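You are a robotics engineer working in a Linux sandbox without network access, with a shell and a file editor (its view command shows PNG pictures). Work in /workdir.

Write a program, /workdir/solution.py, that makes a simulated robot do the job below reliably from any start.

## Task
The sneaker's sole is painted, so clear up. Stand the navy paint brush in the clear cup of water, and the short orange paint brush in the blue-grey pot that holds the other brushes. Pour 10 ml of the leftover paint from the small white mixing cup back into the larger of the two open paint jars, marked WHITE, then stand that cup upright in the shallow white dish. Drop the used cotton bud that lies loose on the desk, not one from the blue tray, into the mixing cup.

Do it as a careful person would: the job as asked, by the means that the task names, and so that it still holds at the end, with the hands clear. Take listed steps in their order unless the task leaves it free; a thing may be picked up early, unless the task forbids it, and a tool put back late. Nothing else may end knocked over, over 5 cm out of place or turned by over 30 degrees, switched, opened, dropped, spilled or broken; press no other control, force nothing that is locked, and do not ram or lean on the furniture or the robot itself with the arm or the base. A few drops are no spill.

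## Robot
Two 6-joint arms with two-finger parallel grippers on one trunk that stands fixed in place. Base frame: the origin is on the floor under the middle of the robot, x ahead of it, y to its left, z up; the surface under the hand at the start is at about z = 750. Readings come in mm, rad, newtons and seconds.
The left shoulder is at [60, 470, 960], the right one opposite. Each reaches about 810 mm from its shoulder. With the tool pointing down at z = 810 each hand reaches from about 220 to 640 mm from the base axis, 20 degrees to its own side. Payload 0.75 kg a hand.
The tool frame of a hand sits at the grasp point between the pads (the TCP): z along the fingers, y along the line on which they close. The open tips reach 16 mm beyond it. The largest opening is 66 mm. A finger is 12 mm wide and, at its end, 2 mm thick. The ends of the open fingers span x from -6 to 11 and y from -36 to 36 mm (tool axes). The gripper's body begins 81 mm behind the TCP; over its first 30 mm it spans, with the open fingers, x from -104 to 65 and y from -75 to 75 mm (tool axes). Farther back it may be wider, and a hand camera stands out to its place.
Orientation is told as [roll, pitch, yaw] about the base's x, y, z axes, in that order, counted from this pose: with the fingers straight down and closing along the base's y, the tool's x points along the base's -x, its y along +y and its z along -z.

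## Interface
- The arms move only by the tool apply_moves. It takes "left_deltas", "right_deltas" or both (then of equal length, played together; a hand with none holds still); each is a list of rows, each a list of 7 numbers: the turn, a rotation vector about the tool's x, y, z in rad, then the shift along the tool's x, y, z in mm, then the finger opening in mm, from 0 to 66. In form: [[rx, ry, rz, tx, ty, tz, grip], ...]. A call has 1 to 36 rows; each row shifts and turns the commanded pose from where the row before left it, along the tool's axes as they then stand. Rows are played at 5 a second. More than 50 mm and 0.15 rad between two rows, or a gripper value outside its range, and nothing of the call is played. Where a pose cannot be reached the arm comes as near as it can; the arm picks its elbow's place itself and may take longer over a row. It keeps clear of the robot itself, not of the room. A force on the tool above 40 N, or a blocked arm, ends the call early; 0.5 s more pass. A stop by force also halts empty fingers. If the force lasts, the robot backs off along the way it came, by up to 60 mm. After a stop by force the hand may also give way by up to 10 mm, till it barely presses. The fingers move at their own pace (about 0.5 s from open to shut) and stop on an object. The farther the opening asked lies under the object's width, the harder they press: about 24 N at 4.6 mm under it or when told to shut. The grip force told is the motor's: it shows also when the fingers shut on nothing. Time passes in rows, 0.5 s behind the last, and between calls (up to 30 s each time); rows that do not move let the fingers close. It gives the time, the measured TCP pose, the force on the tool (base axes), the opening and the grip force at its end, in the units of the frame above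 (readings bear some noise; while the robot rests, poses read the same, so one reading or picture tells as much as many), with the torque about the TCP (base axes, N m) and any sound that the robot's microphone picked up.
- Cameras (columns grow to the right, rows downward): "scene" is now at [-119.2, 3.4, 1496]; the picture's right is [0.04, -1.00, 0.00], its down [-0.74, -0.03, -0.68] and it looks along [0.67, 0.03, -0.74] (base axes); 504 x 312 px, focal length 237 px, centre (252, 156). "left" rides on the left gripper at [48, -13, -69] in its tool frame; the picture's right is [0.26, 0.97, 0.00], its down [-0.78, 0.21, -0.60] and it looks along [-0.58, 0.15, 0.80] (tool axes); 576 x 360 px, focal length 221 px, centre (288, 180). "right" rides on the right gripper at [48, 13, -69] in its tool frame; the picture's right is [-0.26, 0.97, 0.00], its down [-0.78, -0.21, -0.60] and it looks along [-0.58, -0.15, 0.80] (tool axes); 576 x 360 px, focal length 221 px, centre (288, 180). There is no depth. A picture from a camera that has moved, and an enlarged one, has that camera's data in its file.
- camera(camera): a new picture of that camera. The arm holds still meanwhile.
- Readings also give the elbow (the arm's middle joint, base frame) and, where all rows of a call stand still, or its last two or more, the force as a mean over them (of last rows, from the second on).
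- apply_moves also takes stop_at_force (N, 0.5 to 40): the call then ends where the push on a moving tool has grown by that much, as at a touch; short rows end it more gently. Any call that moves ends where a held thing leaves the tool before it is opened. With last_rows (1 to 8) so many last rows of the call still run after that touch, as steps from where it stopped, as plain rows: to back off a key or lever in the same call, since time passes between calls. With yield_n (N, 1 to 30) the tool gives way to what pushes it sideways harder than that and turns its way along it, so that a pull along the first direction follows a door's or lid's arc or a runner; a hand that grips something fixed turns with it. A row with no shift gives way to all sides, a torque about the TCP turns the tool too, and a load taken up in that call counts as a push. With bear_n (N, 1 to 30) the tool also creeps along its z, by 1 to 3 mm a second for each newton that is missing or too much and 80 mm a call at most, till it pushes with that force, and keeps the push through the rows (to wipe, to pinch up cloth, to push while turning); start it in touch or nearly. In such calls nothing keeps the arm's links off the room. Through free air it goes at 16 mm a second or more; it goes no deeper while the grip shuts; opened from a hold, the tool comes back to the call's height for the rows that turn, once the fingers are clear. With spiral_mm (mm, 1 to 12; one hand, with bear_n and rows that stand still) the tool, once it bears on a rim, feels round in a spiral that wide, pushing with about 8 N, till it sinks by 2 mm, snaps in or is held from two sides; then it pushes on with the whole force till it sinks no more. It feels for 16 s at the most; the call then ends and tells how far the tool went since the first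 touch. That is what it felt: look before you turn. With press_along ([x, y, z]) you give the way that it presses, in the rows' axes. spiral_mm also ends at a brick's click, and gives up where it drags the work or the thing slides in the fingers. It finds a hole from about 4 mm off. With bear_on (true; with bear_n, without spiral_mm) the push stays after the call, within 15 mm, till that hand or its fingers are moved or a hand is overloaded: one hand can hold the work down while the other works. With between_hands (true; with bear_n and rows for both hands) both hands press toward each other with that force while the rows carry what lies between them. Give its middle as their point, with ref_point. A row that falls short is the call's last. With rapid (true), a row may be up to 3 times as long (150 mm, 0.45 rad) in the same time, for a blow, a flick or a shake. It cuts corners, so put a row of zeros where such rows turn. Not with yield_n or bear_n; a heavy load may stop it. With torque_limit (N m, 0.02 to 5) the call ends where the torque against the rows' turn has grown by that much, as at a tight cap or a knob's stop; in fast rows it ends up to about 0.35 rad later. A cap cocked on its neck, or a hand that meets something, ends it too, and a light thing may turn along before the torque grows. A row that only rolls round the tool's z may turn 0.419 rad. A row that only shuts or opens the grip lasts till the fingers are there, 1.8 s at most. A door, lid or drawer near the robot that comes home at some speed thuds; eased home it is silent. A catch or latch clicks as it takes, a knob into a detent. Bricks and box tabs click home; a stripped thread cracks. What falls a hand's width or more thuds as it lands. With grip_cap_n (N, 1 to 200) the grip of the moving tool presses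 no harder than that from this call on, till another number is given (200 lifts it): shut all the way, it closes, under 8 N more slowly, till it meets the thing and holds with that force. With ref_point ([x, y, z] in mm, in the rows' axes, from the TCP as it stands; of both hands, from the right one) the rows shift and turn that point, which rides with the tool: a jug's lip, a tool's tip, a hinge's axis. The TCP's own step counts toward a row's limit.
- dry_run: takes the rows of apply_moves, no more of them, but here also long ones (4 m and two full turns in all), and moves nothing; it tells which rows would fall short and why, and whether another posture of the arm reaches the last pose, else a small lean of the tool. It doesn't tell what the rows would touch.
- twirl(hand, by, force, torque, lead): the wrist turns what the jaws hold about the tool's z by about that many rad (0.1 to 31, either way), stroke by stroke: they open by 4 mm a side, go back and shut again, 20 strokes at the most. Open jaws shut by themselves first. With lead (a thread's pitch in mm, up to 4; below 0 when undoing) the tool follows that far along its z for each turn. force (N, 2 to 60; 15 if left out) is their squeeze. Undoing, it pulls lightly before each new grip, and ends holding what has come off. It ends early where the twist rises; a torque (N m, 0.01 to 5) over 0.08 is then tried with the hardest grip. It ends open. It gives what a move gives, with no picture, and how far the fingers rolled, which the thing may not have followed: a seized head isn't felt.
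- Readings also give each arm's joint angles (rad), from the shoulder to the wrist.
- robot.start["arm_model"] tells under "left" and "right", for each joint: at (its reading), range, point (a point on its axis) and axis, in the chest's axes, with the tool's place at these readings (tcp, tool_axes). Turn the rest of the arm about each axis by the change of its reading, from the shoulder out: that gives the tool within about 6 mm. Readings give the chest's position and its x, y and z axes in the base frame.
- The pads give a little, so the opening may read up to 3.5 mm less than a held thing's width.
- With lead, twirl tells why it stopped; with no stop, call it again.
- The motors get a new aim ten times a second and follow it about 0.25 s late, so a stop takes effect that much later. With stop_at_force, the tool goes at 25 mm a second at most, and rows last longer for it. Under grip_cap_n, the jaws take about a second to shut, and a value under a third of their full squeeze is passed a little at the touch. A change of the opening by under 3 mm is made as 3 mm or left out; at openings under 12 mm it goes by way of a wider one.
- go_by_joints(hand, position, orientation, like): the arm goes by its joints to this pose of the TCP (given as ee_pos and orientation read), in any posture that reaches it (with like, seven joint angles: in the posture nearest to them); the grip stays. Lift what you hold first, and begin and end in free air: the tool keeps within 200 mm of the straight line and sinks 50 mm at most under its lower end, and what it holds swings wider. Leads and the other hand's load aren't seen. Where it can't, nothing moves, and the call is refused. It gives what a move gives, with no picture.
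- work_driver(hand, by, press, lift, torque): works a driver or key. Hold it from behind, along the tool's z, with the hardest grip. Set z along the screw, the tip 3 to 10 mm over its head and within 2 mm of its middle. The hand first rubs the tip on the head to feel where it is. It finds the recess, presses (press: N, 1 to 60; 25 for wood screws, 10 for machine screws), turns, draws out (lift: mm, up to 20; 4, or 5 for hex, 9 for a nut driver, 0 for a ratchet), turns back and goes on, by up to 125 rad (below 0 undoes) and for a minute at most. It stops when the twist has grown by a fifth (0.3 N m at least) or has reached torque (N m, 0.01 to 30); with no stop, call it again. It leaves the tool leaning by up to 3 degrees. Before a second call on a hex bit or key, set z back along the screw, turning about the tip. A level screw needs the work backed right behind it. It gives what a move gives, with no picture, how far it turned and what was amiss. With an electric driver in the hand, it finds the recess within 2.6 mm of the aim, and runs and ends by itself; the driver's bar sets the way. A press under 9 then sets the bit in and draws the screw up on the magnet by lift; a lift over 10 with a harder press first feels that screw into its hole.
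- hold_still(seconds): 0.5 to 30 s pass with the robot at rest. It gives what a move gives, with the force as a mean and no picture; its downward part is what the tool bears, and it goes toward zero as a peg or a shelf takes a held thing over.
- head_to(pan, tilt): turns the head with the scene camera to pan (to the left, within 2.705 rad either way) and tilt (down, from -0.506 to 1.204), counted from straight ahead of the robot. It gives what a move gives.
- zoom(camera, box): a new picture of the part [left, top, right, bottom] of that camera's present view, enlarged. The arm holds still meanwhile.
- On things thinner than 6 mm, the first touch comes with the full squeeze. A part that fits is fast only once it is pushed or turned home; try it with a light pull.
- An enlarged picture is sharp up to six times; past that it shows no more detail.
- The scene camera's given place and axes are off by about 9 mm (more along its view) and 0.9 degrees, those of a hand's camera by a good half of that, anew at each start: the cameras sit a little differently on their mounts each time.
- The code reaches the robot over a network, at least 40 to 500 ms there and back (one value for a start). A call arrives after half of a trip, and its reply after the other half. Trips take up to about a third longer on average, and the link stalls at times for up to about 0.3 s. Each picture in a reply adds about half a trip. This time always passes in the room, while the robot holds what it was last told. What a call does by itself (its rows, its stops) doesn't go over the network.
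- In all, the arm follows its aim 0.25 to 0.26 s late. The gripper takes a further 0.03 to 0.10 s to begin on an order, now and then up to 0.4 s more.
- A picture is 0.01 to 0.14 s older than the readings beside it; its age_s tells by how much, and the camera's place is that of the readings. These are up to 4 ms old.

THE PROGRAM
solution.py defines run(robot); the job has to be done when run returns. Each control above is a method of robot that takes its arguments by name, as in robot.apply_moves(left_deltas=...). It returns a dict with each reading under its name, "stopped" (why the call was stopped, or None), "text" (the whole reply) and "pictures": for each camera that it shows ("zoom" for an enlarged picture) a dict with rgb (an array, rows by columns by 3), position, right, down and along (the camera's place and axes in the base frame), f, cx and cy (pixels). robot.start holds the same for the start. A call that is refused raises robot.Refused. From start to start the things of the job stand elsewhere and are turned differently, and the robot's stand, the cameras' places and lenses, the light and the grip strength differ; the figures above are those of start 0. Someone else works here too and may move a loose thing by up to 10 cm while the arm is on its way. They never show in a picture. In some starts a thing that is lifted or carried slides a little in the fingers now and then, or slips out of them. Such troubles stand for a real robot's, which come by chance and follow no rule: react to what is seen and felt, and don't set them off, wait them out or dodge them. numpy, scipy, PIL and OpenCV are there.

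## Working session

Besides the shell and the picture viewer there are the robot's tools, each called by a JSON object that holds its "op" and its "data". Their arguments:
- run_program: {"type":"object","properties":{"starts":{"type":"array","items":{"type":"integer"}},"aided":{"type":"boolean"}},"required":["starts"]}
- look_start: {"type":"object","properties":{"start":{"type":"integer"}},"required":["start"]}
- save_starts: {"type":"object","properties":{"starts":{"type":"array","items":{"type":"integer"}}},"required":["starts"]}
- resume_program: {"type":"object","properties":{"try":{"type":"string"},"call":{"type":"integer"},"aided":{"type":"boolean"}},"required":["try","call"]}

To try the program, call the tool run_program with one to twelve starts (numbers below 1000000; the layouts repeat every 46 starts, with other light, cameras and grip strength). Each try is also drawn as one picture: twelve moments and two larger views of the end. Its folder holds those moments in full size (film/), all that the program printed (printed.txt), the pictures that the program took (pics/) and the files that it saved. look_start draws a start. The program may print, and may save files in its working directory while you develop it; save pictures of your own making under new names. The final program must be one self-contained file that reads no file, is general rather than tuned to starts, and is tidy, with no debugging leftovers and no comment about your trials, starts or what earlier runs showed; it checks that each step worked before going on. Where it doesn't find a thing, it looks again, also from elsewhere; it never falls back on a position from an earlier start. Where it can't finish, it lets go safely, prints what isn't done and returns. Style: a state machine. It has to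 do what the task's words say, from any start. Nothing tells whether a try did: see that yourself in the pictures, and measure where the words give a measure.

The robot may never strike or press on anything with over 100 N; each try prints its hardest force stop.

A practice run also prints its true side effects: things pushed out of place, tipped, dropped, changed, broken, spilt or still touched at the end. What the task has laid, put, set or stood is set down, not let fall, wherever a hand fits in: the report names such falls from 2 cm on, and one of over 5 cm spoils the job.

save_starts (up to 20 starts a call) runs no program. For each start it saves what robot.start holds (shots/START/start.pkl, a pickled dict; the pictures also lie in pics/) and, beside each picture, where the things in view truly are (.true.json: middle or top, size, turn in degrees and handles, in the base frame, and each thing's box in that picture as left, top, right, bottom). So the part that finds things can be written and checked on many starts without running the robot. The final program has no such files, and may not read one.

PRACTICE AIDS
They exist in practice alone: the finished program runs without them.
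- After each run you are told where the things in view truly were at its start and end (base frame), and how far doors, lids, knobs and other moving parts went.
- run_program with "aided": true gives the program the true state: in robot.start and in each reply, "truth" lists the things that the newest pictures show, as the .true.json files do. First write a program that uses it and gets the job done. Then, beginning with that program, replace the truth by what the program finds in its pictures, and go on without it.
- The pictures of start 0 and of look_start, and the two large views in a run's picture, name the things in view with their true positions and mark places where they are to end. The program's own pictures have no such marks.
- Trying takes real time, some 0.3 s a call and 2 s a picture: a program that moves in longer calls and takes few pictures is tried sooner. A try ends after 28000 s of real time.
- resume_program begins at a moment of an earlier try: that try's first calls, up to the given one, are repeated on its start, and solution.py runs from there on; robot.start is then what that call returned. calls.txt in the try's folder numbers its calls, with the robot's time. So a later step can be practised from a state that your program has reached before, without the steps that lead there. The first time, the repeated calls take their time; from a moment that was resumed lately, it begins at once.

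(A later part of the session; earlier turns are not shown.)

```bash
cd /workdir && cat src/d_survey.py src/e_rig.py
```

```text
# ---------------------------------------------------------------------------- self-calibration

def camera_mount(hand):
    """Where a hand's camera should sit in the tool frame."""
    side = SIDE[hand]
    right, along = unit(np.array([0.2563 * side, 0.9666, 0])), unit(np.array([-0.5769, 0.1529 * side, 0.8024]))
    return frame(np.column_stack([right, np.cross(along, right), along]), [47.8, -12.6 * side, -69.0])


def finger_corners(opening, side):
    """Corners of a convex body round the end of one finger, in the tool frame."""
    inner = opening / 2
    return np.array([[x * half, side * (inner + y * thick), z]
                     for z, half, thick in ((16, 7, 2), (-20, 18, 22), (-55, 24, 45)) for x in (-1, 1) for y in (0, 1)])


@dataclass
class Shot:
    """What the pictures from one posture of an arm, or from the head, showed."""
    hand: str
    told: np.ndarray     # the arm's joint readings, or the head camera's given pose
    slots: np.ndarray    # the unknowns that the camera's pose depends on
    traces: list         # of (slots of a thing's state, Trace)


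class Survey:
    """Least-squares estimate of the joints' and cameras' errors and of where the things are."""

    def __init__(self):
        self.x, self.guess, self.sigma = np.zeros(0), np.zeros(0), np.zeros(0)
        self.shots, self.marks, self.tips = [], {}, {}
        self.head = self.unknowns([0.6 * DEG] * 3 + [6, 6, 8])
        self.joints = {hand: self.unknowns([3 * DEG] * 6) for hand in SIDE}
        self.mounts = {hand: self.unknowns([0.35 * DEG] * 3 + [3.5, 3.5, 7]) for hand in SIDE}
        self.latest = {hand: self.unknowns([1e-6] * 6) for hand in SIDE}

    def fork(self):
        """A copy on which to try further shots."""
        other = copy.copy(self)
        other.x, other.shots, other.latest = self.x.copy(), list(self.shots), dict(self.latest)
        return other

    def unknowns(self, sigmas, guess=0.0):
        values = guess + np.zeros(len(sigmas))
        self.x, self.guess, self.sigma = np.r_[self.x, values], np.r_[self.guess, values], np.r_[self.sigma, sigmas]
        return np.arange(len(self.x) - len(sigmas), len(self.x))

    def mark(self, thing, state):
        """Enters a thing at a new place; what was seen of it at its old place stays valid."""
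        self.marks[thing] = self.unknowns([30, 30, 0.3 if isinstance(thing, Stick) else 1e-6], state)

    def state(self, thing):
        return self.x[self.marks[thing]]

    def spot(self, thing, height=0.0):
        return np.r_[self.state(thing)[:2], DESK + height]

    def around(self, thing, view):
        """A picture posed in a thing's own frame."""
        return view.posed(np.linalg.inv(lying_at(self.state(thing))) @ view.pose)

    def offsets(self, hand):
        """True joint angles less their readings, as near the posture of the last picture."""
        return self.x[self.joints[hand]] + self.x[self.latest[hand]]

    def mount(self, hand):
        error = self.x[self.mounts[hand]]
        return camera_mount(hand) @ frame(rot(error[:3]), error[3:])

    def new_shot(self, hand, told):
        if hand in SIDE:
            self.latest[hand] = self.unknowns(POSTURE_SIGMA)
            slots = np.r_[self.joints[hand], self.latest[hand], self.mounts[hand]]
        else:
            slots = self.head
        self.shots.append(Shot(hand, told, slots, []))
        return self.shots[-1]

    def camera(self, shot):
        """A shot's camera pose, and the twist (turn, shift) that each of its unknowns causes."""
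        values = self.x[shot.slots]
        if shot.hand in SIDE:
            tool, axes, points = chain(shot.hand, shot.told + values[:6] + values[6:12])
            pose, twists = tool @ self.mount(shot.hand), [np.hstack([axes, np.cross(points, axes)])] * 2
        else:
            pose, twists = shot.told @ frame(rot(values[:3]), values[3:]), []
        return pose, np.vstack([*twists, own_twists(pose)])

    def equations(self):
        """Yields slots, Jacobian, residuals and their covariance for each observation."""
        for shot in self.shots:
            pose, twists = self.camera(shot)
            for slots, seen in shot.traces:
                lying = lying_at(self.x[slots])
                points = place(lying, seen.points)
                errors, pull, depth = line_errors(pose, points, seen.normals, seen.offsets)
                jacobian = np.column_stack([-np.hstack([np.cross(points, pull), pull]) @ twists.T, pull[:, :2],
                                            np.cross(points - lying[:3, 3], pull)[:, 2]])
                shared = np.column_stack([np.ones(len(errors)), seen.normals]) * np.hypot(0.25 / depth, 0.5e-3)[:, None]
                yield (np.r_[shot.slots, slots], jacobian, errors,
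                       np.diag(seen.sigmas ** 2 + errors ** 2 / 4) + shared @ shared.T)
        for hand, seen in self.tips.items():
            pose = self.mount(hand)
            errors, pull, _ = line_errors(pose, seen.points, seen.normals, seen.offsets)
            jacobian = -np.hstack([np.cross(seen.points, pull), pull]) @ own_twists(pose).T
            yield self.mounts[hand], jacobian, errors, np.diag(seen.sigmas ** 2 + errors ** 2 / 4)

    def solve(self, rounds=3):
        for _ in range(rounds):
            matrix, slope = np.diag(self.sigma ** -2), (self.x - self.guess) / self.sigma ** 2
            for slots, jacobian, errors, covariance in self.equations():
                weighted = np.linalg.solve(covariance, jacobian).T
                matrix[np.ix_(slots, slots)] += weighted @ jacobian
                slope[slots] += weighted @ errors
            scale = self.sigma
            self.x = self.x - scale * np.linalg.solve(matrix * np.outer(scale, scale), slope * scale)

    def take_tips(self, hand, views):
        """Measures the open fingertips, the only part that stays dark in all of these pictures."""
        brightest = np.max([view.rgb for view in views], (0, 3)).astype(np.float32)
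        view = views[0].posed(camera_mount(hand))
        corners, offsets = np.array([[TIP[0], -TIP[1], TIP[2]], TIP]), []
        for corner in corners:
            expected, ahead = view.project([corner, corner + UP])[0]
            pixels = expected + np.stack(np.meshgrid(*[np.arange(-36, 36, 0.25)] * 2), -1)
            values = sample(brightest, pixels)
            dark, bright = np.percentile(values, [3, 70])
            parts = label(values < 0.75 * dark + 0.25 * bright)[0]
            finger = binary_dilation(parts == np.bincount(parts[parts > 0]).argmax(), iterations=8)
            inside = pixels[finger & (values < 0.55 * dark + 0.45 * bright)]
            offsets.extend((inside[np.argmax(inside @ (ahead - expected))] - view.centre) / view.f)
        self.tips[hand] = Trace(np.repeat(corners, 2, 0), np.tile(np.eye(2), (2, 1)), np.array(offsets),
                                np.full(4, 1.0 / view.f), 1.0, 1.0, 0.0)

    def align(self, shot, view, span):
        """Turns the posture of a shot about the TCP, by up to `span`, till the things' edges fit."""
        outlines = [(lying_at(self.state(thing)), *thing.outline()[:2]) for thing in self.landmarks()]
        points = np.vstack([place(pose, own) for pose, own, _ in outlines])
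        ahead = np.vstack([place(pose, own + 0.2 * np.cross(UP, across)) for pose, own, across in outlines])
        pixels, depth = view.project(points)
        near = (np.abs(pixels - view.centre) < view.centre + span * view.f * 2).all(1) & (depth > 30) & (depth < 650)
        if near.sum() < 20:
            return
        points, tangents = points[near], (view.project(ahead[near])[0] - pixels[near]) @ [1, 1j]
        wanted = -np.conj(tangents / np.abs(tangents)) ** 2
        field = edge_field(view.log.min(2), 0.06) * view.clear
        tool = view.pose @ np.linalg.inv(self.mount(shot.hand))

        def fit(changes, image):
            """Scores rows of turn and shift, both scaled to about a pixel."""
            axes = rot(changes[:, :3] / 300 @ tool[:3, :3].T)
            moved = (points - tool[:3, 3] - changes[:, None, 3:]) @ axes + tool[:3, 3]
            votes = sample(image, view.project(moved)[0], mode="constant") * wanted
            return votes.real.sum(1) - 3 * (changes[:, :3] ** 2).sum(1) / (300 * span) ** 2 \
                - (changes[:, 3:] ** 2).sum(1) * (0.5 / (100 * span)) ** 2

        reach = np.arange(-int(300 * span / 4), int(300 * span / 4) + 1) * 4.0
        trials = np.column_stack(combinations(reach, reach, reach[len(reach) // 2 % 2::2], 0, 0, 0))
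        change = best_climb(fit, trials, [blurred(field, blur) for blur in (2, 2, 1)], (3, 1.5, 0.7), 9)[1]
        better = shifted(turned(tool, tool[:3, :3] @ change[:3] / 300, tool[:3, 3]), change[3:])
        self.x[shot.slots[6:12]] = inverse(shot.hand, better) - shot.told - self.x[shot.slots[:6]]

    def landmarks(self):
        return [thing for thing in self.marks if thing is not BUD]

    def absorb(self, shot, views, things, reach=4.0, target=None):
        """Traces these things, where they are near and seen from above, and refits; tells how well each showed.

        The `target` is sought farther off, and gets a new place if it has been nudged.
        """
        for reach in (reach, 2.5):
            pose, best = self.camera(shot)[0], {}
            for view, thing in itertools.product(views, [thing for thing in self.marks if thing in (*things, target)]):
                view.pose, sight = pose, pose[:3, 3] - self.spot(thing, thing.level)
                if thing is target or np.linalg.norm(sight) < min(3 * view.f, sight[2] / np.sin(22 * DEG)):
                    seen = trace(view, thing, lying_at(self.state(thing)), reach * (2 if thing is target else 1))
                    if thing not in best or seen.quality * seen.shown > best[thing].quality * best[thing].shown:
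                        best[thing] = seen
            if target and best[target].clear and best[target].shift > 6:
                self.mark(target, self.state(target))
            shot.traces = [(self.marks[thing], seen) for thing, seen in best.items() if seen.clear]
            self.solve()
        for view in views:
            view.pose = self.camera(shot)[0]
        return best


POSTURE_SIGMA = DEG * np.array([0.15, 0.25, 0.25, 0.25, 0.25, 0.25])
TIP = np.array([8.3, 33.3, 16.0])


def own_twists(pose):
    """Twists of turns about, then shifts along, a pose's own axes."""
    axes = pose[:3, :3].T
    return np.block([[axes, np.cross(pose[:3, 3], axes)], [np.zeros((3, 3)), axes]])


def line_errors(camera, points, normals, offsets):
    """How far points project from their lines in the picture, the gradient of that, and their depth."""
    local = (points - camera[:3, 3]) @ camera[:3, :3]
    across = (normals * local[:, :2]).sum(1) / local[:, 2]
    pull = np.column_stack([normals, -across]) / local[:, 2:]
    return across - offsets, pull @ camera[:3, :3].T, local[:, 2]


# ---------------------------------------------------------------------------- seeing and moving among the things

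PARKED = {hand: frame(tool_axes(0), [300, 470 * side, 1050]) for hand, side in SIDE.items()}
NO_LOAD = np.zeros((0, 4))
PLATFORM_EDGE = 182.0   # of the slab that the arms stand on; it overhangs the desk
PLATFORM = np.array([[PLATFORM_EDGE - 1e5, 0, 1e5, 0, 832]])   # as a huge cylinder


def hand_balls(hand, opening):
    """Balls (x, y, z, radius) that cover a gripper in its tool frame; the first four are the fingers' ends."""
    half, side = opening / 2, SIDE[hand]
    fingers = [(2, way * (half + y), z, r) for y, z, r in ((1, 11, 6), (3, 0, 8), (7, -17, 13), (12, -40, 19),
                                                           (14, -65, 22)) for way in (1, -1)]
    rail = [(x, y, -92, 15) for x in (-12, 12) for y in (-61, -41, 41, 61)]
    body = [(0, 15, -103, 30), (0, -15, -103, 30), (50, -13 * side, -75, 15), (38, -13 * side, -100, 20),
            (-86, 0, -116, 34), (-50, 0, -118, 27), (0, 0, -135, 42), (0, 0, -170, 38)]
    return np.array(fingers + rail + body, float)


def rod(start, end, radius):
    """A row of balls."""
    points = np.linspace(start, end, int(np.linalg.norm(np.subtract(end, start)) / 14) + 2)
    return np.column_stack([points, np.full(len(points), radius)])


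ANY_BRUSHES = np.vstack([rod(30 * way + 100 * UP, 72 * way + 170 * UP, 12) for way in heading(COMPASS[::2])])


def body(thing, pose):
    """Balls that cover a stick or the mixing cup."""
    if isinstance(thing, Stick):
        return rod(*place(pose, thing.axis([-thing.length / 2, thing.length / 2])), 4)
    return rod(*place(pose, [22 * UP, 30 * UP]), thing.girth)


def hull(thing):
    """Corners of a convex body round a thing, in its own frame."""
    if isinstance(thing, Stick):
        return thing.axis([-thing.length / 2, thing.length / 2]).repeat(2, 0) + np.outer([1, -1, 1, -1], [0, thing.thick / 2, 0])
    return np.vstack([thing.girth * heading(COMPASS) + thing.height * UP, 0.8 * thing.girth * heading(COMPASS)])


def clutter_columns(view):
    """Upright cylinders (x, y, radius, foot, top) wherever the picture allows for something that stands."""
    tint = cv2.GaussianBlur(view.log, (0, 0), 1.5) - view.desk_colour(WORK_AREA)
    cloth = tint[..., 2] - tint[..., 1] > 0.35
    solid = ((np.ptp(tint, axis=2) > 0.3) | (tint.max(2) < -0.85)) & ~cloth
    solid = cv2.morphologyEx(solid.astype(np.uint8), cv2.MORPH_CLOSE, np.ones((3, 3)))
    solid = cv2.morphologyEx(solid, cv2.MORPH_OPEN, cv2.getStructuringElement(cv2.MORPH_ELLIPSE, (15, 15)))
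    heights = np.arange(8, 110, 10)
    grids = [Grid([492, 0], DESK + height, (253, 640), 12) for height in heights]
    filled = np.array([view.flatten(solid, grid)[0] > 0 for grid in grids])
    counts = np.maximum(np.cumprod(filled, 0).sum(0), (np.cumprod(filled[2:], 0).sum(0) + 2) * filled[2] * filled[3])
    rows, columns = np.nonzero(counts)
    return np.column_stack([grids[0].point(rows, columns)[:, :2], np.full((len(rows), 2), [8, DESK]),
                            DESK + heights[counts[rows, columns] - 1] + 2])


class Rig:
    """The robot, with what it knows of its own errors and of the desk."""

    def __init__(self, robot):
        self.robot = robot
        self.arms = {hand: Arm(robot, hand) for hand in SIDE}
        self.survey = Survey()
        self.clutter = np.zeros((0, 5))
        self.standing = {POT: ANY_BRUSHES}   # vessel: balls round what stands in it, from its foot
        self.held = {}                       # hand: a thing and its pose in the tool frame
        self.shunned = []                    # tool poses at which something went wrong
        self.wide = None

    # -------- where things are

    def tool(self, hand):
        return forward(hand, self.arms[hand].q + self.survey.offsets(hand))

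    def joints(self, hand, pose):
        """The readings at which the tool truly has this pose."""
        return inverse(hand, pose) - self.survey.offsets(hand)

    def load(self, hand):
        return body(*self.held[hand]) if hand in self.held else NO_LOAD
< truncated lines 288-304 >
...end(np.column_stack([balls[:, [0, 1, 3]], balls[:, 2] - balls[:, 3], balls[:, 2] + balls[:, 3]]))
        return np.vstack(parts)

    def balls(self, hand, q, opening):
        """Balls round the hand and the forearm at these readings."""
        tool, _, points = chain(hand, q + self.survey.offsets(hand))
        own = hand_balls(hand, opening)
        forearm = np.column_stack([np.linspace(points[3], points[2], 5), np.full(5, 42)])
        return tool, np.vstack([np.column_stack([place(tool, own[:, :3]), own[:, 3]]), forearm])

    def clearance(self, hand, q, obstacles, opening=None, load=NO_LOAD):
        """Least distance of the arm and its load from the obstacles and, but for the fingers, from the desk."""
        tool, balls = self.balls(hand, q, self.arms[hand].grip if opening is None else opening)
        above_desk = (balls[10:, 2] - balls[10:, 3]).min() - DESK
        balls = np.vstack([balls, np.column_stack([place(tool, load[:, :3]), load[:, 3]])])
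        return min(above_desk, distance_to(balls, obstacles))

    def crowding(self, hand, path, obstacles, opening, load=NO_LOAD):
        """A cost for how near the arm comes to the obstacles; infinite if too near."""
        least = np.inf
        for q in path:
            least = min(least, self.clearance(hand, q, obstacles, opening, load))
            if least < 3:
                return np.inf
        return 5 * max(0, 1 - least / 28) ** 2

    def easiest(self, hand, costs, poses, surcharge):
        """Cost and index of the best of some options, each a row of tool poses; (inf, None) if none will do.

        To an option's own cost come those for nearing the joints' ends or a shunned pose, and
        `surcharge(index, joints)`.
        """
        paths = self.joints(hand, poses)
        room = joint_room(paths).min(1)
        costs = costs + 2 * np.clip(1 - room / 0.35, 0, 1) ** 2
        for pose in self.shunned:
            apart = np.linalg.norm(poses[..., :3, :] - pose[:3], axis=-2) @ [1.5, 1.5, 1.5, 1 / 100]
            costs += 5 * np.clip(1 - apart.min(1) / 2, 0, 1)
        costs[(room < 0.02) | (np.abs(np.diff(paths, axis=1)).max((1, 2), initial=0) > 1.5)] = np.inf
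        best, patience = (np.inf, None), 200
        for index in np.argsort(costs):
            if costs[index] >= best[0] or patience == 0:
                break
            total = costs[index] + surcharge(index, paths[index])
            patience -= best[1] is not None
            if total < best[0]:
                best = (total, index)
        return best

    # -------- moving

    def straight(self, hand, start, end):
        distance, angle = gap(start, end)
        shares = np.linspace(0, 1, int(max(distance / 15, angle / 0.08)) + 2)
        return [self.joints(hand, pose) for pose in between(start, end, shares)]

    def leg(self, hand, start, end, level):
        """The joint path between two poses: straight for the tool if that is kept `level` or does not turn."""
        if level or gap(start, end)[1] < 0.01:
            return np.array(self.straight(hand, start, end))
        first, last = self.joints(hand, start), self.joints(hand, end)
        return np.linspace(first, last, int(np.abs(last - first).max() / 0.07) + 2)

    def raised(self, hand, pose, height):
        """The pose lifted to that height, and drawn toward the shoulder as far as the reach demands."""
        inward = unit((shoulder(hand) - pose[:3, 3]) * [1, 1, 0])
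        for back in range(0, 240, 15):
            lifted = shifted(pose, UP * max(height - pose[2, 3], 0) + inward * back)
            if self.joints(hand, lifted)[2] > JOINT_LOW[2]:
                return lifted
        return pose

    def detours(self, start, goal, level):
        """A spread of poses round the way from start to goal; `level` ones are only turned about the vertical."""
        chance = np.random.default_rng(len(self.shunned))
        for pose in between(start, goal, chance.random(150)):
            turn = chance.normal(size=3) * (1.5 * UP if level else 0.5)
            yield frame(rot(turn) @ pose[:3, :3], pose[:3, 3] + 70 * (chance.normal(size=3) + UP))

    def route(self, hand, goal, level=False):
        """A short joint path to the goal that keeps well clear of everything, by A* over a few stops."""
        start, obstacles, load = self.tool(hand), self.obstacles(), self.load(hand)

        def room(q):
            tool = forward(hand, q + self.survey.offsets(hand))
            lowest = min([place(tool, TIP * [0, 0, 1])[2], *(place(tool, load[:, :3])[:, 2] - load[:, 3])])
            return min(self.clearance(hand, q, obstacles, load=load), lowest - DESK), tool[:3, 3]

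        ends = [room(self.joints(hand, pose)) for pose in (start, goal)]
        least = min(0.0, *(joint_room(self.joints(hand, pose)) for pose in (start, goal))) - 0.05

        def toll(path):
            """What a path costs for being tight; near a tight end it may be as tight as that end."""
            if joint_room(path).min() < least or np.abs(np.diff(path, axis=0)).max() > 0.45:
                return np.inf
            worst = 0.0
            for free, spot in map(room, path):
                wanted = min(30, *(there - 3 + 0.15 * np.linalg.norm(spot - end) for there, end in ends))
                worst = max(worst, (wanted - free) / max(wanted, 12))
                if worst > 0.7:
                    return np.inf
            return 8 * worst

        stops = [start, goal] + [self.raised(hand, pose, height) for pose in (start, goal)
                                 for height in (850, 900, 960, 1030, 1120) if height > pose[2, 3] + 15]
        stops += itertools.islice((pose for pose in self.detours(start, goal, level) if joint_room(
            self.joints(hand, pose)) > 0.05 and room(self.joints(hand, pose))[0] > 30), 40)
        joints = self.joints(hand, np.array(stops))
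        apart = np.linalg.norm(joints[:, None] - joints, axis=2) + 0.15
        queue, ways = [(0.0, 0.0, 0, 0, True)], {}
        while queue and 1 not in ways:
            estimate, cost, stop, before, checked = heapq.heappop(queue)
            if stop in ways or cost == np.inf:
                continue
            path = self.leg(hand, stops[before], stops[stop], level)
            if checked:
                ways[stop] = [*ways.get(before, []), *path]
                for other in range(len(stops)):
                    further = cost + apart[stop, other]
                    heapq.heappush(queue, (further + apart[other, 1], further, other, stop, False))
            else:
                extra = toll(path)
                heapq.heappush(queue, (estimate + extra, cost + extra, stop, before, True))
        if 1 not in ways:
            self.shunned.append(goal)
            raise Trouble(f"no clear way for the {hand} arm")
        return ways[1]

    def travel(self, hand, goal, within=None):
        """Moves round what is in the way, with the other arm parked and a held cup kept upright."""
        self.park(next(other for other in SIDE if other != hand))
        self.drive(hand, goal, within)

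    def drive(self, hand, goal, within=None):
        arm, level = self.arms[hand], self.holds_cup(hand)
        path = self.route(hand, goal, level)
        arm.follow(paced(hand, path, 16 if level else 32))
        if within:
            arm.settle(path[-1], within)

    def slide(self, hand, goal, step=12, within=None):
        """Moves in a straight line."""
        arm, path = self.arms[hand], self.straight(hand, self.tool(hand), goal)
        arm.follow(paced(hand, path, step))
        if within:
            arm.settle(path[-1], within)

    def is_parked(self, hand):
        return gap(self.arms[hand].pose, PARKED[hand])[0] < 60

    def park(self, hand):
        if self.is_parked(hand):
            return
        goal = forward(hand, inverse(hand, PARKED[hand]) + self.survey.offsets(hand))
        if self.holds_cup(hand):
            self.drive(hand, frame(self.held[hand][1][:3, :3].T, goal[:3, 3]))
        else:
            self.drive(hand, goal)
            self.arms[hand].go_afresh(PARKED[hand])

    # -------- looking

    def enlarged(self, camera, view, points, most=6.0):
        """A new picture of the part of `view` that holds these points."""
        pixels, size = view.project(points)[0], np.array(view.rgb.shape[1::-1], float)
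        half = size / 2 * np.clip((np.ptp(pixels, axis=0) / size).max(), 1 / most, 1)
        middle = np.clip((pixels.min(0) + pixels.max(0)) / 2, half, size - half)
        box = np.round(np.r_[middle - half, middle + half], 1).tolist()
        return View(self.robot.zoom(camera=camera, box=box)["pictures"]["zoom"])

    def head_view(self, area, height=60):
        """The head's picture of an area up to that height, pieced together from enlarged ones."""
        wide = self.wide
        pixels, size = wide.project(area.corners(height))[0], np.array(wide.rgb.shape[1::-1])
        low, high = np.maximum(pixels.min(0), 0), np.minimum(pixels.max(0), size)
        tile = size / np.clip(round(900 / wide.f), 3, 5)
        counts = np.ceil((high - low) / tile - 0.1).clip(1).astype(int)
        origin = np.clip((low + high - counts * tile) / 2, 0, np.maximum(size - counts * tile, 0)).round()
        tiles = [[self.robot.zoom(camera="scene", box=np.r_[origin + tile * [i, j], origin + tile * [i + 1, j + 1]]
                                  .round(1).tolist())["pictures"]["zoom"] for i in range(counts[0])]
                 for j in range(counts[1])]
        view = View({**tiles[0][0], "rgb": np.vstack([np.hstack([tile["rgb"] for tile in row]) for row in tiles])})
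        shot = self.survey.new_shot("head", view.pose)
        view.pose = self.survey.camera(shot)[0]
        for hand, arm in self.arms.items():
            for *middle, radius in self.balls(hand, arm.q, arm.grip)[1]:
                pixel, depth = view.project(middle)
                cv2.circle(view.clear, pixel.clip(-2e4, 2e4).astype(int).tolist(), int(view.f * (radius + 7) / depth), 0, -1)
        return shot, view

    def hiding(self, hand, q, points):
        """The share of these points that the arm hides from the head."""
        balls, eye = self.balls(hand, q, 0)[1], self.wide.pose[:3, 3]
        return (np.linalg.norm(np.cross(unit(points - eye)[:, None], balls[:, :3] - eye), axis=2) < balls[:, 3] + 7).any(1).mean()

    def picture(self, hand):
        """The arm's readings at rest and the picture of its camera."""
        self.arms[hand].rest()
        return self.arms[hand].q, View(self.robot.camera(camera=hand)["pictures"][hand])

    def mask_fingers(self, hand, view, opening):
        own = view.posed(self.survey.mount(hand))
        for side in (1, -1):
            own.hide(finger_corners(opening, side), 1.5)

    def look(self, hand, target=None, detail=None, most=3.0):
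        """Looks with a hand's camera, also closer at the points `detail`; a `target` in view has to show clearly."""
        q, view = self.picture(hand)
        shot = self.survey.new_shot(hand, q)
        view.pose = self.survey.camera(shot)[0]
        views = [view] if detail is None else [view, self.enlarged(hand, view, detail, most)]
        for view in views:
            self.mask_fingers(hand, view, self.arms[hand].width)
            if hand in self.held:
                thing, hold = self.held[hand]
                view.posed(self.survey.mount(hand)).hide(place(hold, hull(thing)), 2)
        seen = self.survey.absorb(shot, views, self.survey.landmarks(), 7.0, target)
        if target and seen[target].missing:
            raise Trouble(f"the {target.name} does not show where it was")
        return views

    def close_up(self, hand, vessel, most=3.0):
        """Looks at a vessel; gives the whole picture and an enlarged one."""
        return self.look(hand, vessel, self.survey.spot(vessel) + hull(vessel) * [1.3, 1.3, 1.1], most)

    def viewpoint(self, hand, spot, turn, tilt, distance):
        """A free pose from which the camera has this spot just above the fingertips, as near as can be
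        to the one asked for; `turn` counts from the arm's own direction."""
        turns, tilts, extras = combinations(np.arange(-120, 121, 15) * DEG, np.arange(-30, 46, 5) * DEG, range(0, 200, 15))
        sight = unit(np.array([-0.28, 0.075 * SIDE[hand], 1.0]))
        poses = frame(tool_axes(bearing(spot - shoulder(hand)) + turns, tilts), spot,
                      camera_mount(hand)[:3, 3] + np.outer(distance + extras, sight))
        obstacles, load = self.obstacles(), self.load(hand)
        costs = np.abs(turns - turn) + 2 * np.abs(tilts - tilt) + extras / 60
        index = self.easiest(hand, costs, poses[:, None],
                             lambda _, path: 4 * self.crowding(hand, path, obstacles, OPEN, load))[1]
        if index is None:
            raise Trouble(f"the {hand} arm has no view of {spot.round()}")
        return poses[index]

    def calibrate(self, hand, spot):
        """Finds an arm's errors from pictures of the things round this spot."""
        pictures = []
        for views in (((0, 0, 300), (70, -15, 290), (0, -30, 280), (-70, -10, 290)), ((35, 10, 360), (-35, -20, 360))):
            for turn, tilt, distance in views:
                self.travel(hand, self.viewpoint(hand, spot, turn * DEG, tilt * DEG, distance))
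                pictures.append(self.picture(hand))
            self.survey.take_tips(hand, [view for _, view in pictures])
            self.survey.solve()
            for _, view in pictures:
                self.mask_fingers(hand, view, OPEN)
            for first in range(len(pictures)):
                trial, matches = self.survey.fork(), []
                for count, (q, view) in enumerate(pictures[first:] + pictures[:first]):
                    shot = trial.new_shot(hand, q)
                    view.pose = trial.camera(shot)[0]
                    trial.align(shot, view, (9, 4, 2.5)[min(count, 2)] * DEG)
                    matches += [seen.clear for seen in trial.absorb(shot, [view], trial.landmarks()).values()
                                if seen.shown > 0.5]
                if sum(matches) >= max(9, 0.7 * len(matches)):
                    self.survey = trial
                    return
        raise Trouble(f"the {hand} camera's pictures do not fit the head's")


def distance_to(balls, cylinders):
    low, high = (balls[:, :2] - balls[:, 3:]).min(0) - 50, (balls[:, :2] + balls[:, 3:]).max(0) + 50
    near = cylinders[((cylinders[:, :2] + cylinders[:, 2:3] > low) & (cylinders[:, :2] - cylinders[:, 2:3] < high)).all(1)]
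    if not len(near):
        return 50.0
    x, y, z, radius = balls.T[:, :, None]
    beside = np.hypot(x - near[:, 0], y - near[:, 1]) - near[:, 2]
    above = np.maximum(z - near[:, 4], near[:, 3] - z)
    outside = np.hypot(np.maximum(beside, 0), np.maximum(above, 0)) + np.minimum(np.maximum(beside, above), 0)
    return min(50.0, (outside - radius).min())
```

```bash
cd /workdir && sed -n 76,100p src/e_rig.py; cat src/f_plan.py src/g_gauge.py
```

```text
    def joints(self, hand, pose):
        """The readings at which the tool truly has this pose."""
        return inverse(hand, pose) - self.survey.offsets(hand)

    def load(self, hand):
        return body(*self.held[hand]) if hand in self.held else NO_LOAD

    def holds_cup(self, hand):
        return hand in self.held and self.held[hand][0] is CUP

    def obstacles(self, ignore=()):
        """Upright cylinders round everything on the desk."""
        parts = [PLATFORM, self.clutter]
        for thing in self.survey.marks:
            if thing in ignore:
                continue
            spot = self.survey.spot(thing)
            if isinstance(thing, Round):
                parts.append([[*spot[:2], thing.girth, DESK, DESK + thing.height]])
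                balls = self.standing.get(thing, NO_LOAD) + np.r_[spot, 0]
            else:
                balls = body(thing, lying_at(self.survey.state(thing)))
            parts.append(np.column_stack([balls[:, [0, 1, 3]], balls[:, 2] - balls[:, 3], balls[:, 2] + balls[:, 3]]))
        return np.vstack(parts)
# ---------------------------------------------------------------------------- planning

@dataclass(frozen=True)
class Chore:
    """A thing and the vessel that it goes into."""
    words: str
    thing: object
    vessel: Round
    ends: tuple = (1,)     # the end of a stick that may go down: 1 its head, -1 its tail
    grips: tuple = ()      # from that end to where the fingers take it, the best first
    hover: float = 0.0     # from that end to the vessel's floor as they let go
    lean: float = 0.0


CHORES = [
    Chore("stand the navy brush in the cup of water", NAVY, GLASS, (1,), (135,), 4, 24 * DEG),
    Chore("stand the orange brush in the brush pot", ORANGE, POT, (-1,), (113,), 7, 16 * DEG),
    Chore("pour 10 ml of paint back and stand the mixing cup in the dish", CUP, DISH),
    Chore("drop the cotton bud into the mixing cup", BUD, CUP_IN_DISH, (1, -1), (47, 58), 20, 20 * DEG),
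]
AJAR = 24.0        # the opening round a stick
APPROACH = 45.0    # the height above a grasp from which the thing gets a last look
READY = 35 * DEG   # a tilt of the cup at which no paint runs out


@dataclass
class Grasp:
    hand: str
    tool: np.ndarray    # where the fingers close, in the frame of the lying thing
    hold: np.ndarray    # the thing's pose in the tool frame from then on
    end: int
    opening: float


def stick_grasps(chore, grips):
    """Costs, tool poses, holds, lower ends and openings of the grasps with the fingertips on the desk.

    The fingers point to the stick's lower end or, turned `about`, away from it.  As they close they
    turn it by `skew`, though tilted ones may then ride up on it; `bank` tips the hand sideways.
    """
    skews = np.arange(-70, 71, 10) if chore.thing is BUD else np.array([-15, 0, 15])
    end, grip, about, tilt, skew, bank = combinations(
        chore.ends, grips, (0, 180), np.r_[-30:41:10, 45, 50], skews, (-10, 0, 10))
    costs = np.abs(np.abs(tilt) - 15) / 40 + (skew / 35) ** 2 + (bank / 5) ** 2 + about / 360 \
        + (np.abs(tilt) > 10) * np.maximum(np.abs(skew) - 15, 0) / 1.5 + 3 * (tilt > 45) + (np.abs(grip - grips[0]) / 6).clip(0, 2)
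    yaw, tilt, skew, bank = (180 * (end < 0) + about) * DEG, tilt * DEG, skew * DEG, bank * DEG
    spot = np.outer(end * (chore.thing.length / 2 - grip), AHEAD)
    toe = np.outer(1.4 + 6.9 * np.sign(tilt), AHEAD) + TIP[2] * UP
    tools = frame(rot_z(yaw + skew) @ rot(np.outer(bank, AHEAD)) @ tool_axes(0, tilt), spot, toe)
    return costs, tools, np.linalg.inv(frame(tool_axes(yaw, tilt), spot, toe)), end, AJAR + 10 * np.abs(np.tan(skew))


def cup_grasps():
    """The same for the cup, taken on both sides of its rim; in a hold its x is where the fingers point."""
    tilt, yaw, end, opening = combinations(np.array([28, 36, 44, 52]) * DEG, COMPASS, [1], [OPEN])
    return (((tilt / DEG - 32) / 20) ** 2, frame(tool_axes(yaw, tilt), CUP.height * UP),
            np.linalg.inv(frame(tool_axes(0, tilt), CUP.height * UP)), end, opening)


def leaning(thing, end, foot, azimuth, lean, roll=0.0):
    """The pose(s) of a stick that stands on one end at `foot`, its top toward `azimuth`."""
    return frame(rot_z(azimuth) @ rot_y(lean) @ rot_z(roll) @ rot_y(end * np.pi / 2), foot,
                 thing.axis(end * thing.length / 2))


def tipped(vessel, spot, yaw, tilt, back=0.0):
    """The pose(s) of the cup with its lip just over a vessel, or `back` from it, tilted toward `yaw`."""
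    above = np.clip(25 * np.tan(np.clip(85 * DEG - tilt, 0, 1.4)) + 8, 12, 56)
    lip = spot + np.multiply.outer(vessel.height + above, UP) - (3 + back) * heading(yaw)
    return frame(rot_z(yaw) @ rot_y(tilt), lip, [CUP.radius, 0, CUP.height])


def upright(cup):
    """The pose(s) of a tilted cup when set upright about its rim."""
    return frame(rot_z(bearing(cup[..., :3, 1]) - np.pi / 2), cup[..., :3, 3] + CUP.height * cup[..., :3, 2], CUP.height * UP)


class Planner:
    """Chooses grasps and the poses in which to deliver a thing; each choice comes with its cost."""

    def __init__(self, rig):
        self.rig = rig
        self.reserved = NO_LOAD   # balls where an arm will have to be for the bud

    def reserve(self, chore):
        grasp = min((self.grasp(hand, chore, False, False) for hand in SIDE), key=lambda plan: plan[0])[1]
        if grasp:
            tool = lying_at(self.rig.survey.state(chore.thing)) @ grasp.tool
            self.reserved = np.vstack([self.rig.balls(grasp.hand, self.rig.joints(grasp.hand, shifted(tool, up * UP)), OPEN)[1]
                                       for up in (0, APPROACH)])

    def grasp(self, hand, chore, whole, pouring):
        """The easiest grasp; for the `whole` chore if so told, else just to pick the thing up."""
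        rig, thing, onward = self.rig, chore.thing, {}
        if isinstance(thing, Stick):
            grips = chore.grips if whole or thing is BUD else thing.length * np.array([0.5, 0.3, 0.7])
            costs, tools, holds, ends, openings = stick_grasps(chore, grips)
        else:
            costs, tools, holds, ends, openings = cup_grasps()
        poses, obstacles = lying_at(rig.survey.state(thing)) @ tools, rig.obstacles([thing])

        def surcharge(index, path):
            cost = max(rig.crowding(hand, path[:1], obstacles, openings[index]),
                       rig.crowding(hand, path[1:], obstacles, OPEN))
            key = tuple(ends[index] * holds[index, :3, 0].round(2) + 0.0)
            if whole and cost < np.inf and key not in onward:
                if isinstance(thing, Stick):
                    onward[key] = self.insertion(hand, chore, holds[index], ends[index])[0]
                else:
                    onward[key] = self.setting(hand, holds[index])[0] + (pouring and self.pour(hand, holds[index])[0])
            return cost + onward.get(key, 0)

        cost, index = rig.easiest(hand, costs, np.stack([poses, shifted(poses, APPROACH * UP)], 1), surcharge)
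        return cost, None if index is None else Grasp(hand, tools[index], holds[index], ends[index], openings[index])

    def insertion(self, hand, chore, hold, end):
        """Tool poses with a stick's lower end just over the vessel, and just over its floor."""
        rig, vessel = self.rig, chore.vessel
        (floor, narrow), (rim, wide) = vessel.bore[0], vessel.bore[-1]
        spot, others = rig.survey.spot(vessel), rig.standing.get(vessel, NO_LOAD)
        azimuth, lean, aside = combinations(COMPASS, chore.lean + np.array([-12, -6, 0, 6]) * DEG,
                                            (0, -20, 20) if len(others) else (0,))
        slope = np.tan(lean)[:, None]
        rising = heading(azimuth) * slope + UP
        foot = floor * UP + aside[:, None] * heading(azimuth + np.pi / 2) \
            - heading(azimuth) * (slope * (rim - floor) - wide + narrow) / 2
        shaft = foot + np.linspace(0, 1.5 * (rim - floor), 16)[:, None, None] * rising
        free = (vessel.inner_radius(shaft[:11, :, 2]) - np.linalg.norm(shaft[:11, :, :2], axis=2)).min(0)
        for *middle, radius in others:
            free = np.minimum(free, np.linalg.norm(shaft - middle, axis=2).min(0) - radius)
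        costs = np.where(free > 6, np.abs(lean - chore.lean) / (15 * DEG) + 3 * np.clip(1 - free / 14, 0, 1), np.inf)
        if chore.thing is NAVY:   # its long handle is not to hang over later work
            handle = spot + np.array([45, 85])[:, None, None] * heading(azimuth) + np.array([110, 170])[:, None, None] * UP
            for thing in {POT, CUP, JAR, BUD} & set(rig.survey.marks):
                costs += 6 * np.clip(1 - np.linalg.norm((rig.survey.spot(thing) - handle[1])[:, :2], axis=1) / 200, 0, 1) ** 2
            apart = np.linalg.norm(handle[:, :, None] - self.reserved[:, :3], axis=3) - self.reserved[:, 3]
            costs += 10 * np.clip(1 - apart.min((0, 2), initial=50) / 50, 0, 1.2) ** 2
        way, roll = combinations(np.flatnonzero(costs < np.inf), COMPASS)
        low = leaning(chore.thing, end, spot + (foot + chore.hover * rising)[way], azimuth[way], lean[way], roll) \
            @ np.linalg.inv(hold)
        poses = np.stack([shifted(low, (rim + 25 - floor - chore.hover) * rising[way]), low], 1)
        obstacles, opening = rig.obstacles([chore.thing]), spot + vessel.outline()[0]

        lower_part = place(hold, chore.thing.axis(end * (chore.thing.length / 2 - np.linspace(0, 0.8 * chore.grips[0], 8))))

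        def surcharge(index, path):
            watched = np.vstack([opening[::4], place(poses[index, 0], lower_part)])
            return rig.crowding(hand, path[::-1], obstacles, AJAR + 8) + 6 * rig.hiding(hand, path[0], watched)

        cost, index = rig.easiest(hand, costs[way] + 1.5 * (1 + low[:, 2, 2]), poses, surcharge)
        return cost, None if index is None else poses[index]

    def facing(self, hand, hold, vessel, working):
        """How the cup gets to a vessel most easily: the direction, and the pose from which it has a last look.

        `working` holds the cup's poses at the vessel, each for all directions.
        """
        rig, spot = self.rig, self.rig.survey.spot(vessel)
        around, others = rig.obstacles([CUP, DISH] if vessel is DISH else [CUP]), rig.obstacles([CUP, vessel])
        way, higher = combinations(range(len(COMPASS)), (0.0, 30.0, 60.0))
        ready = tipped(vessel, spot + np.outer(higher, UP), COMPASS[way], READY, 42 + vessel.radius + 1.2 * higher[:, None])
        cups = np.stack([upright(ready), ready, *(poses[way] for poses in working)], 1)

        def surcharge(_, path):
            return max(rig.crowding(hand, path, around, 52), rig.crowding(hand, path, others, 52, body(CUP, hold)))

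        tools = cups @ np.linalg.inv(hold)
        far = np.linalg.norm(rig.joints(hand, tools[:, 0]) - rig.arms[hand].q, axis=1) * (hand in rig.held)
        cost, index = rig.easiest(hand, higher / 40 + far / 4, tools, surcharge)
        return cost, None if index is None else (COMPASS[way[index]], ready[index])

    def pour(self, hand, hold):
        spot = self.rig.survey.spot(JAR)
        return self.facing(hand, hold, JAR, [tipped(JAR, spot, COMPASS, tilt) for tilt in (READY, 60 * DEG, 82 * DEG)])

    def setting(self, hand, hold):
        spot = self.rig.survey.spot(DISH)
        return self.facing(hand, hold, DISH, [frame(rot_z(COMPASS), spot + up * UP) for up in (50, DISH.bore[0][0])])

    def laying(self, grasp, chore, hold):
        """Where on the desk to lay a thing down, handy for the arm that is nearer to its vessel."""
        rig, thing, hand = self.rig, chore.thing, grasp.hand
        goal = rig.survey.spot(chore.vessel)
        base = min(map(shoulder, SIDE), key=lambda point: np.linalg.norm(point - goal))
        states = np.column_stack(combinations(np.arange(290, 450, 30), np.arange(-350, 351, 35), COMPASS))
        lying = lying_at(states)
        outward = (lying[:, :3, 3] - base) * [1, 1, 0]
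        costs = 3 * (1 - grasp.end * (unit(outward) * lying[:, :3, 0]).sum(1)) * isinstance(thing, Stick) \
            + np.abs(np.linalg.norm(outward, axis=1) - 470) / 50
        obstacles, low = rig.obstacles([thing]), lying @ np.linalg.inv(hold)

        def surcharge(index, path):
            room = distance_to(body(thing, lying[index]), obstacles)
            return np.inf if room < 15 else (50 - room) / 8 + rig.crowding(hand, path, obstacles, grasp.opening)

        cost, index = rig.easiest(hand, costs, np.stack([shifted(low, APPROACH * UP), low], 1), surcharge)
        return cost, None if index is None else states[index]


# ---------------------------------------------------------------------------- close measurements

def contour(thing, eye):
    """Points on the edges that a stick or the cup shows to an eye, and the edges' directions; all in its own frame."""
    if isinstance(thing, Stick):
        along = np.linspace(thing.tail + 1, thing.neck - 1, 50)
        across = unit(np.cross(AHEAD, eye - thing.axis(0)))
        side, ends = across * thing.widths(along)[:, None] / 2, thing.axis([thing.tail, thing.neck]).repeat(6, 0)
        return (np.vstack([thing.axis(along) + side, thing.axis(along) - side, ends]),
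                np.repeat([AHEAD, across], [2 * len(along), len(ends)], 0))
    foot, taper = 21.1, 0.13
    graze = np.arccos((foot + taper * eye[2]) / np.hypot(*eye[:2]))
    circle, near = heading(np.arange(48) * np.pi / 24), heading(bearing(eye) + np.linspace(-0.9, 0.9, 24) * graze)
    sides = np.repeat(heading(bearing(eye) + np.array([graze, -graze])), 16, 0)
    heights = np.tile(np.linspace(3, 42, 16), 2)[:, None]
    return (np.vstack([thing.bore[-1][1] * circle + thing.height * UP, thing.girth * circle + thing.height * UP,
                       foot * near, (foot + taper * heights) * sides + heights * UP]),
            np.vstack([np.cross(UP, np.vstack([circle, circle, near])), taper * sides + UP]))


def fit_hold(views, thing, hold):
    """How clearly pictures that are posed in the tool frame show a held thing, and at which pose."""
    contours = [contour(thing, place(np.linalg.inv(hold), view.pose[:3, 3])) for view in views]
    contours = [place(hold, np.stack([own, own + 0.2 * tangents])) for own, tangents in contours]
    scale, spread = np.r_[[1.5 * DEG] * 3, 1, 1, 1], np.array([2, 4, 2, 5, 2, 5])

    def evidence(changes, fields):
        """The votes of the edges and their weights, which are less where an edge points at the camera."""
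        axes, votes, weights = rot(changes[:, :3] * scale[:3]).transpose(0, 2, 1), [], []
        for view, points, field in zip(views, contours, fields):
            (pixels, ahead), (depth, _) = view.project(points[:, None] @ axes + changes[:, None, 3:])
            seen = sample(view.clear, pixels, order=0, mode="constant") * (depth > 15)
            votes.append(edge_votes(field, pixels, ahead))
            weights.append(seen * np.minimum(1, np.linalg.norm(ahead - pixels, axis=-1) * depth / view.f / 0.17))
        return np.hstack(votes), np.hstack(weights)

    def score(changes, fields):
        votes, weights = evidence(changes, fields)
        surprise = np.log1p((changes / spread) ** 2) @ [3, 1, 3, 1, 3, 1]
        return ((votes - 0.15) * weights).mean(1) - 0.012 * surprise

    edges = [edge_field(view.log, 0.06) * view.clear for view in views]
    fields = [[blurred(field, blur) for field in edges] for blur in (3, 2, 1)]
    trials = np.column_stack(combinations(0, np.arange(-24, 25, 2), 0, np.arange(-12, 13, 3), 0, np.arange(-12, 13, 3)))
    change = best_climb(score, trials * 1.0, fields, (1.0, 0.5, 0.15), 3)[1]
    votes, weights = evidence(change[None], fields[-1])
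    return (votes * weights).sum() / (weights.sum() + 3), frame(rot(change[:3] * scale[:3]), change[3:]) @ hold


def leaning_sticks(view, desk, vessel, thing, end):
    """How clearly a picture that is posed in a vessel's frame shows sticks of this kind which lean in it
    with that end down, and the balls round each; best first."""
    (floor, narrow), (rim, wide) = vessel.bore[0], vessel.bore[-1]
    top, across, share = combinations(np.arange(0, 360, 3) * DEG, np.arange(-80, 81, 8) * DEG, (1.0, 0.6))
    feet = (floor + 2) * UP - (share * (narrow - 3))[:, None] * heading(top + across)
    ways = unit(rim * UP + (wide - thing.level) * heading(top) - feet)
    along = np.linspace(thing.tail, thing.neck, 30)
    points = feet[:, None] + (thing.length / 2 - end * along)[:, None] * ways[:, None]
    pixels, depth = view.project(points)
    scale, ahead = view.f / depth, view.project(points + ways[:, None])[0] - pixels + 1e-9
    image = cv2.GaussianBlur(view.channel(thing.colour), (0, 0), thing.thick / 8 * np.median(scale))
    side = unit(ahead)[..., ::-1] * [1, -1] * ((thing.widths(along) / 2 + 2) * scale)[..., None]
    ridge = sample(image, pixels) - np.maximum(sample(image, pixels + side), sample(image, pixels - side))
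    votes = np.tanh(ridge.clip(0) / CONTRAST.get(thing.colour, 0.15))
    votes *= HAS_COLOUR[thing.colour](*(sample(view.log[..., k], pixels) - desk[k] for k in range(3)))
    seen = view.sees(points) & (points[..., 2] > 0.55 * rim) & through_opening(view, points, rim * UP, wide - 2)
    weights = seen * np.linalg.norm(ahead, axis=-1) / scale
    scores, found = (votes * weights).sum(1) / (weights.sum(1) + 2) - 0.15 * (1 - share), []
    for index in np.argsort(-scores)[:300]:
        if all(np.linalg.norm(pixels[index, 15] - pixels[other, 15]) > 9 * scale[index, 15] for other in found):
            found.append(index)
    return [(scores[index], rod(feet[index], feet[index] + thing.length * ways[index], 5)) for index in found[:3]]


def through_opening(view, points, middle, radius):
    """Whether the camera sees these points above a round opening, or through it."""
    sight = view.pose[:3, 3] - points
    at_rim = points + sight * (middle[2] - points[..., 2:]) / sight[..., 2:]
    return (points[..., 2] > middle[2]) | (np.linalg.norm(at_rim - middle, axis=-1) < radius)


def paint_height(views, vessel):
    """How clearly pictures that are posed in a vessel's frame show where the paint meets its wall, and how high."""
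    (rim, wide), around = vessel.bore[-1], heading(np.arange(120) * 3 * DEG)
    heights, scores = np.arange(vessel.bore[0][0] - 8, rim - 3, 0.1), 0
    weights = [1.01 - unit(view.pose[:3, 3] - rim * UP)[2] ** 2 for view in views]   # from above, heights look alike
    for view, weight in zip(views, weights):
        gray = cv2.GaussianBlur(view.log.mean(2), (0, 0), 0.7)

        def brighter_inside(points):
            inner, outer = (sample(gray, view.project(points + way * around)[0]) for way in (-0.2, 0.2))
            return np.tanh((inner - outer) / 0.04) * view.sees(points)

        x, y, less = combinations(np.arange(-2, 2.1, 0.2), np.arange(-2, 2.1, 0.2), (0.1, 0.35))
        middles = np.column_stack([x, y, np.full(len(x), rim)])
        middle = middles[brighter_inside(middles[:, None] + (wide - less)[:, None, None] * around).sum(1).argmin()]
        radii = vessel.inner_radius(heights) + np.array([[-0.3], [0], [0.3]])
        points = middle + np.outer(heights - rim, UP)[:, None] + radii[..., None, None] * around
        scores += weight * (brighter_inside(points) * through_opening(view, points, middle, wide - 0.7)).mean(2).max(0)
    scores = gaussian_filter1d(scores / sum(weights), 1.5)
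    return scores.max(), heights[scores.argmax()]
```

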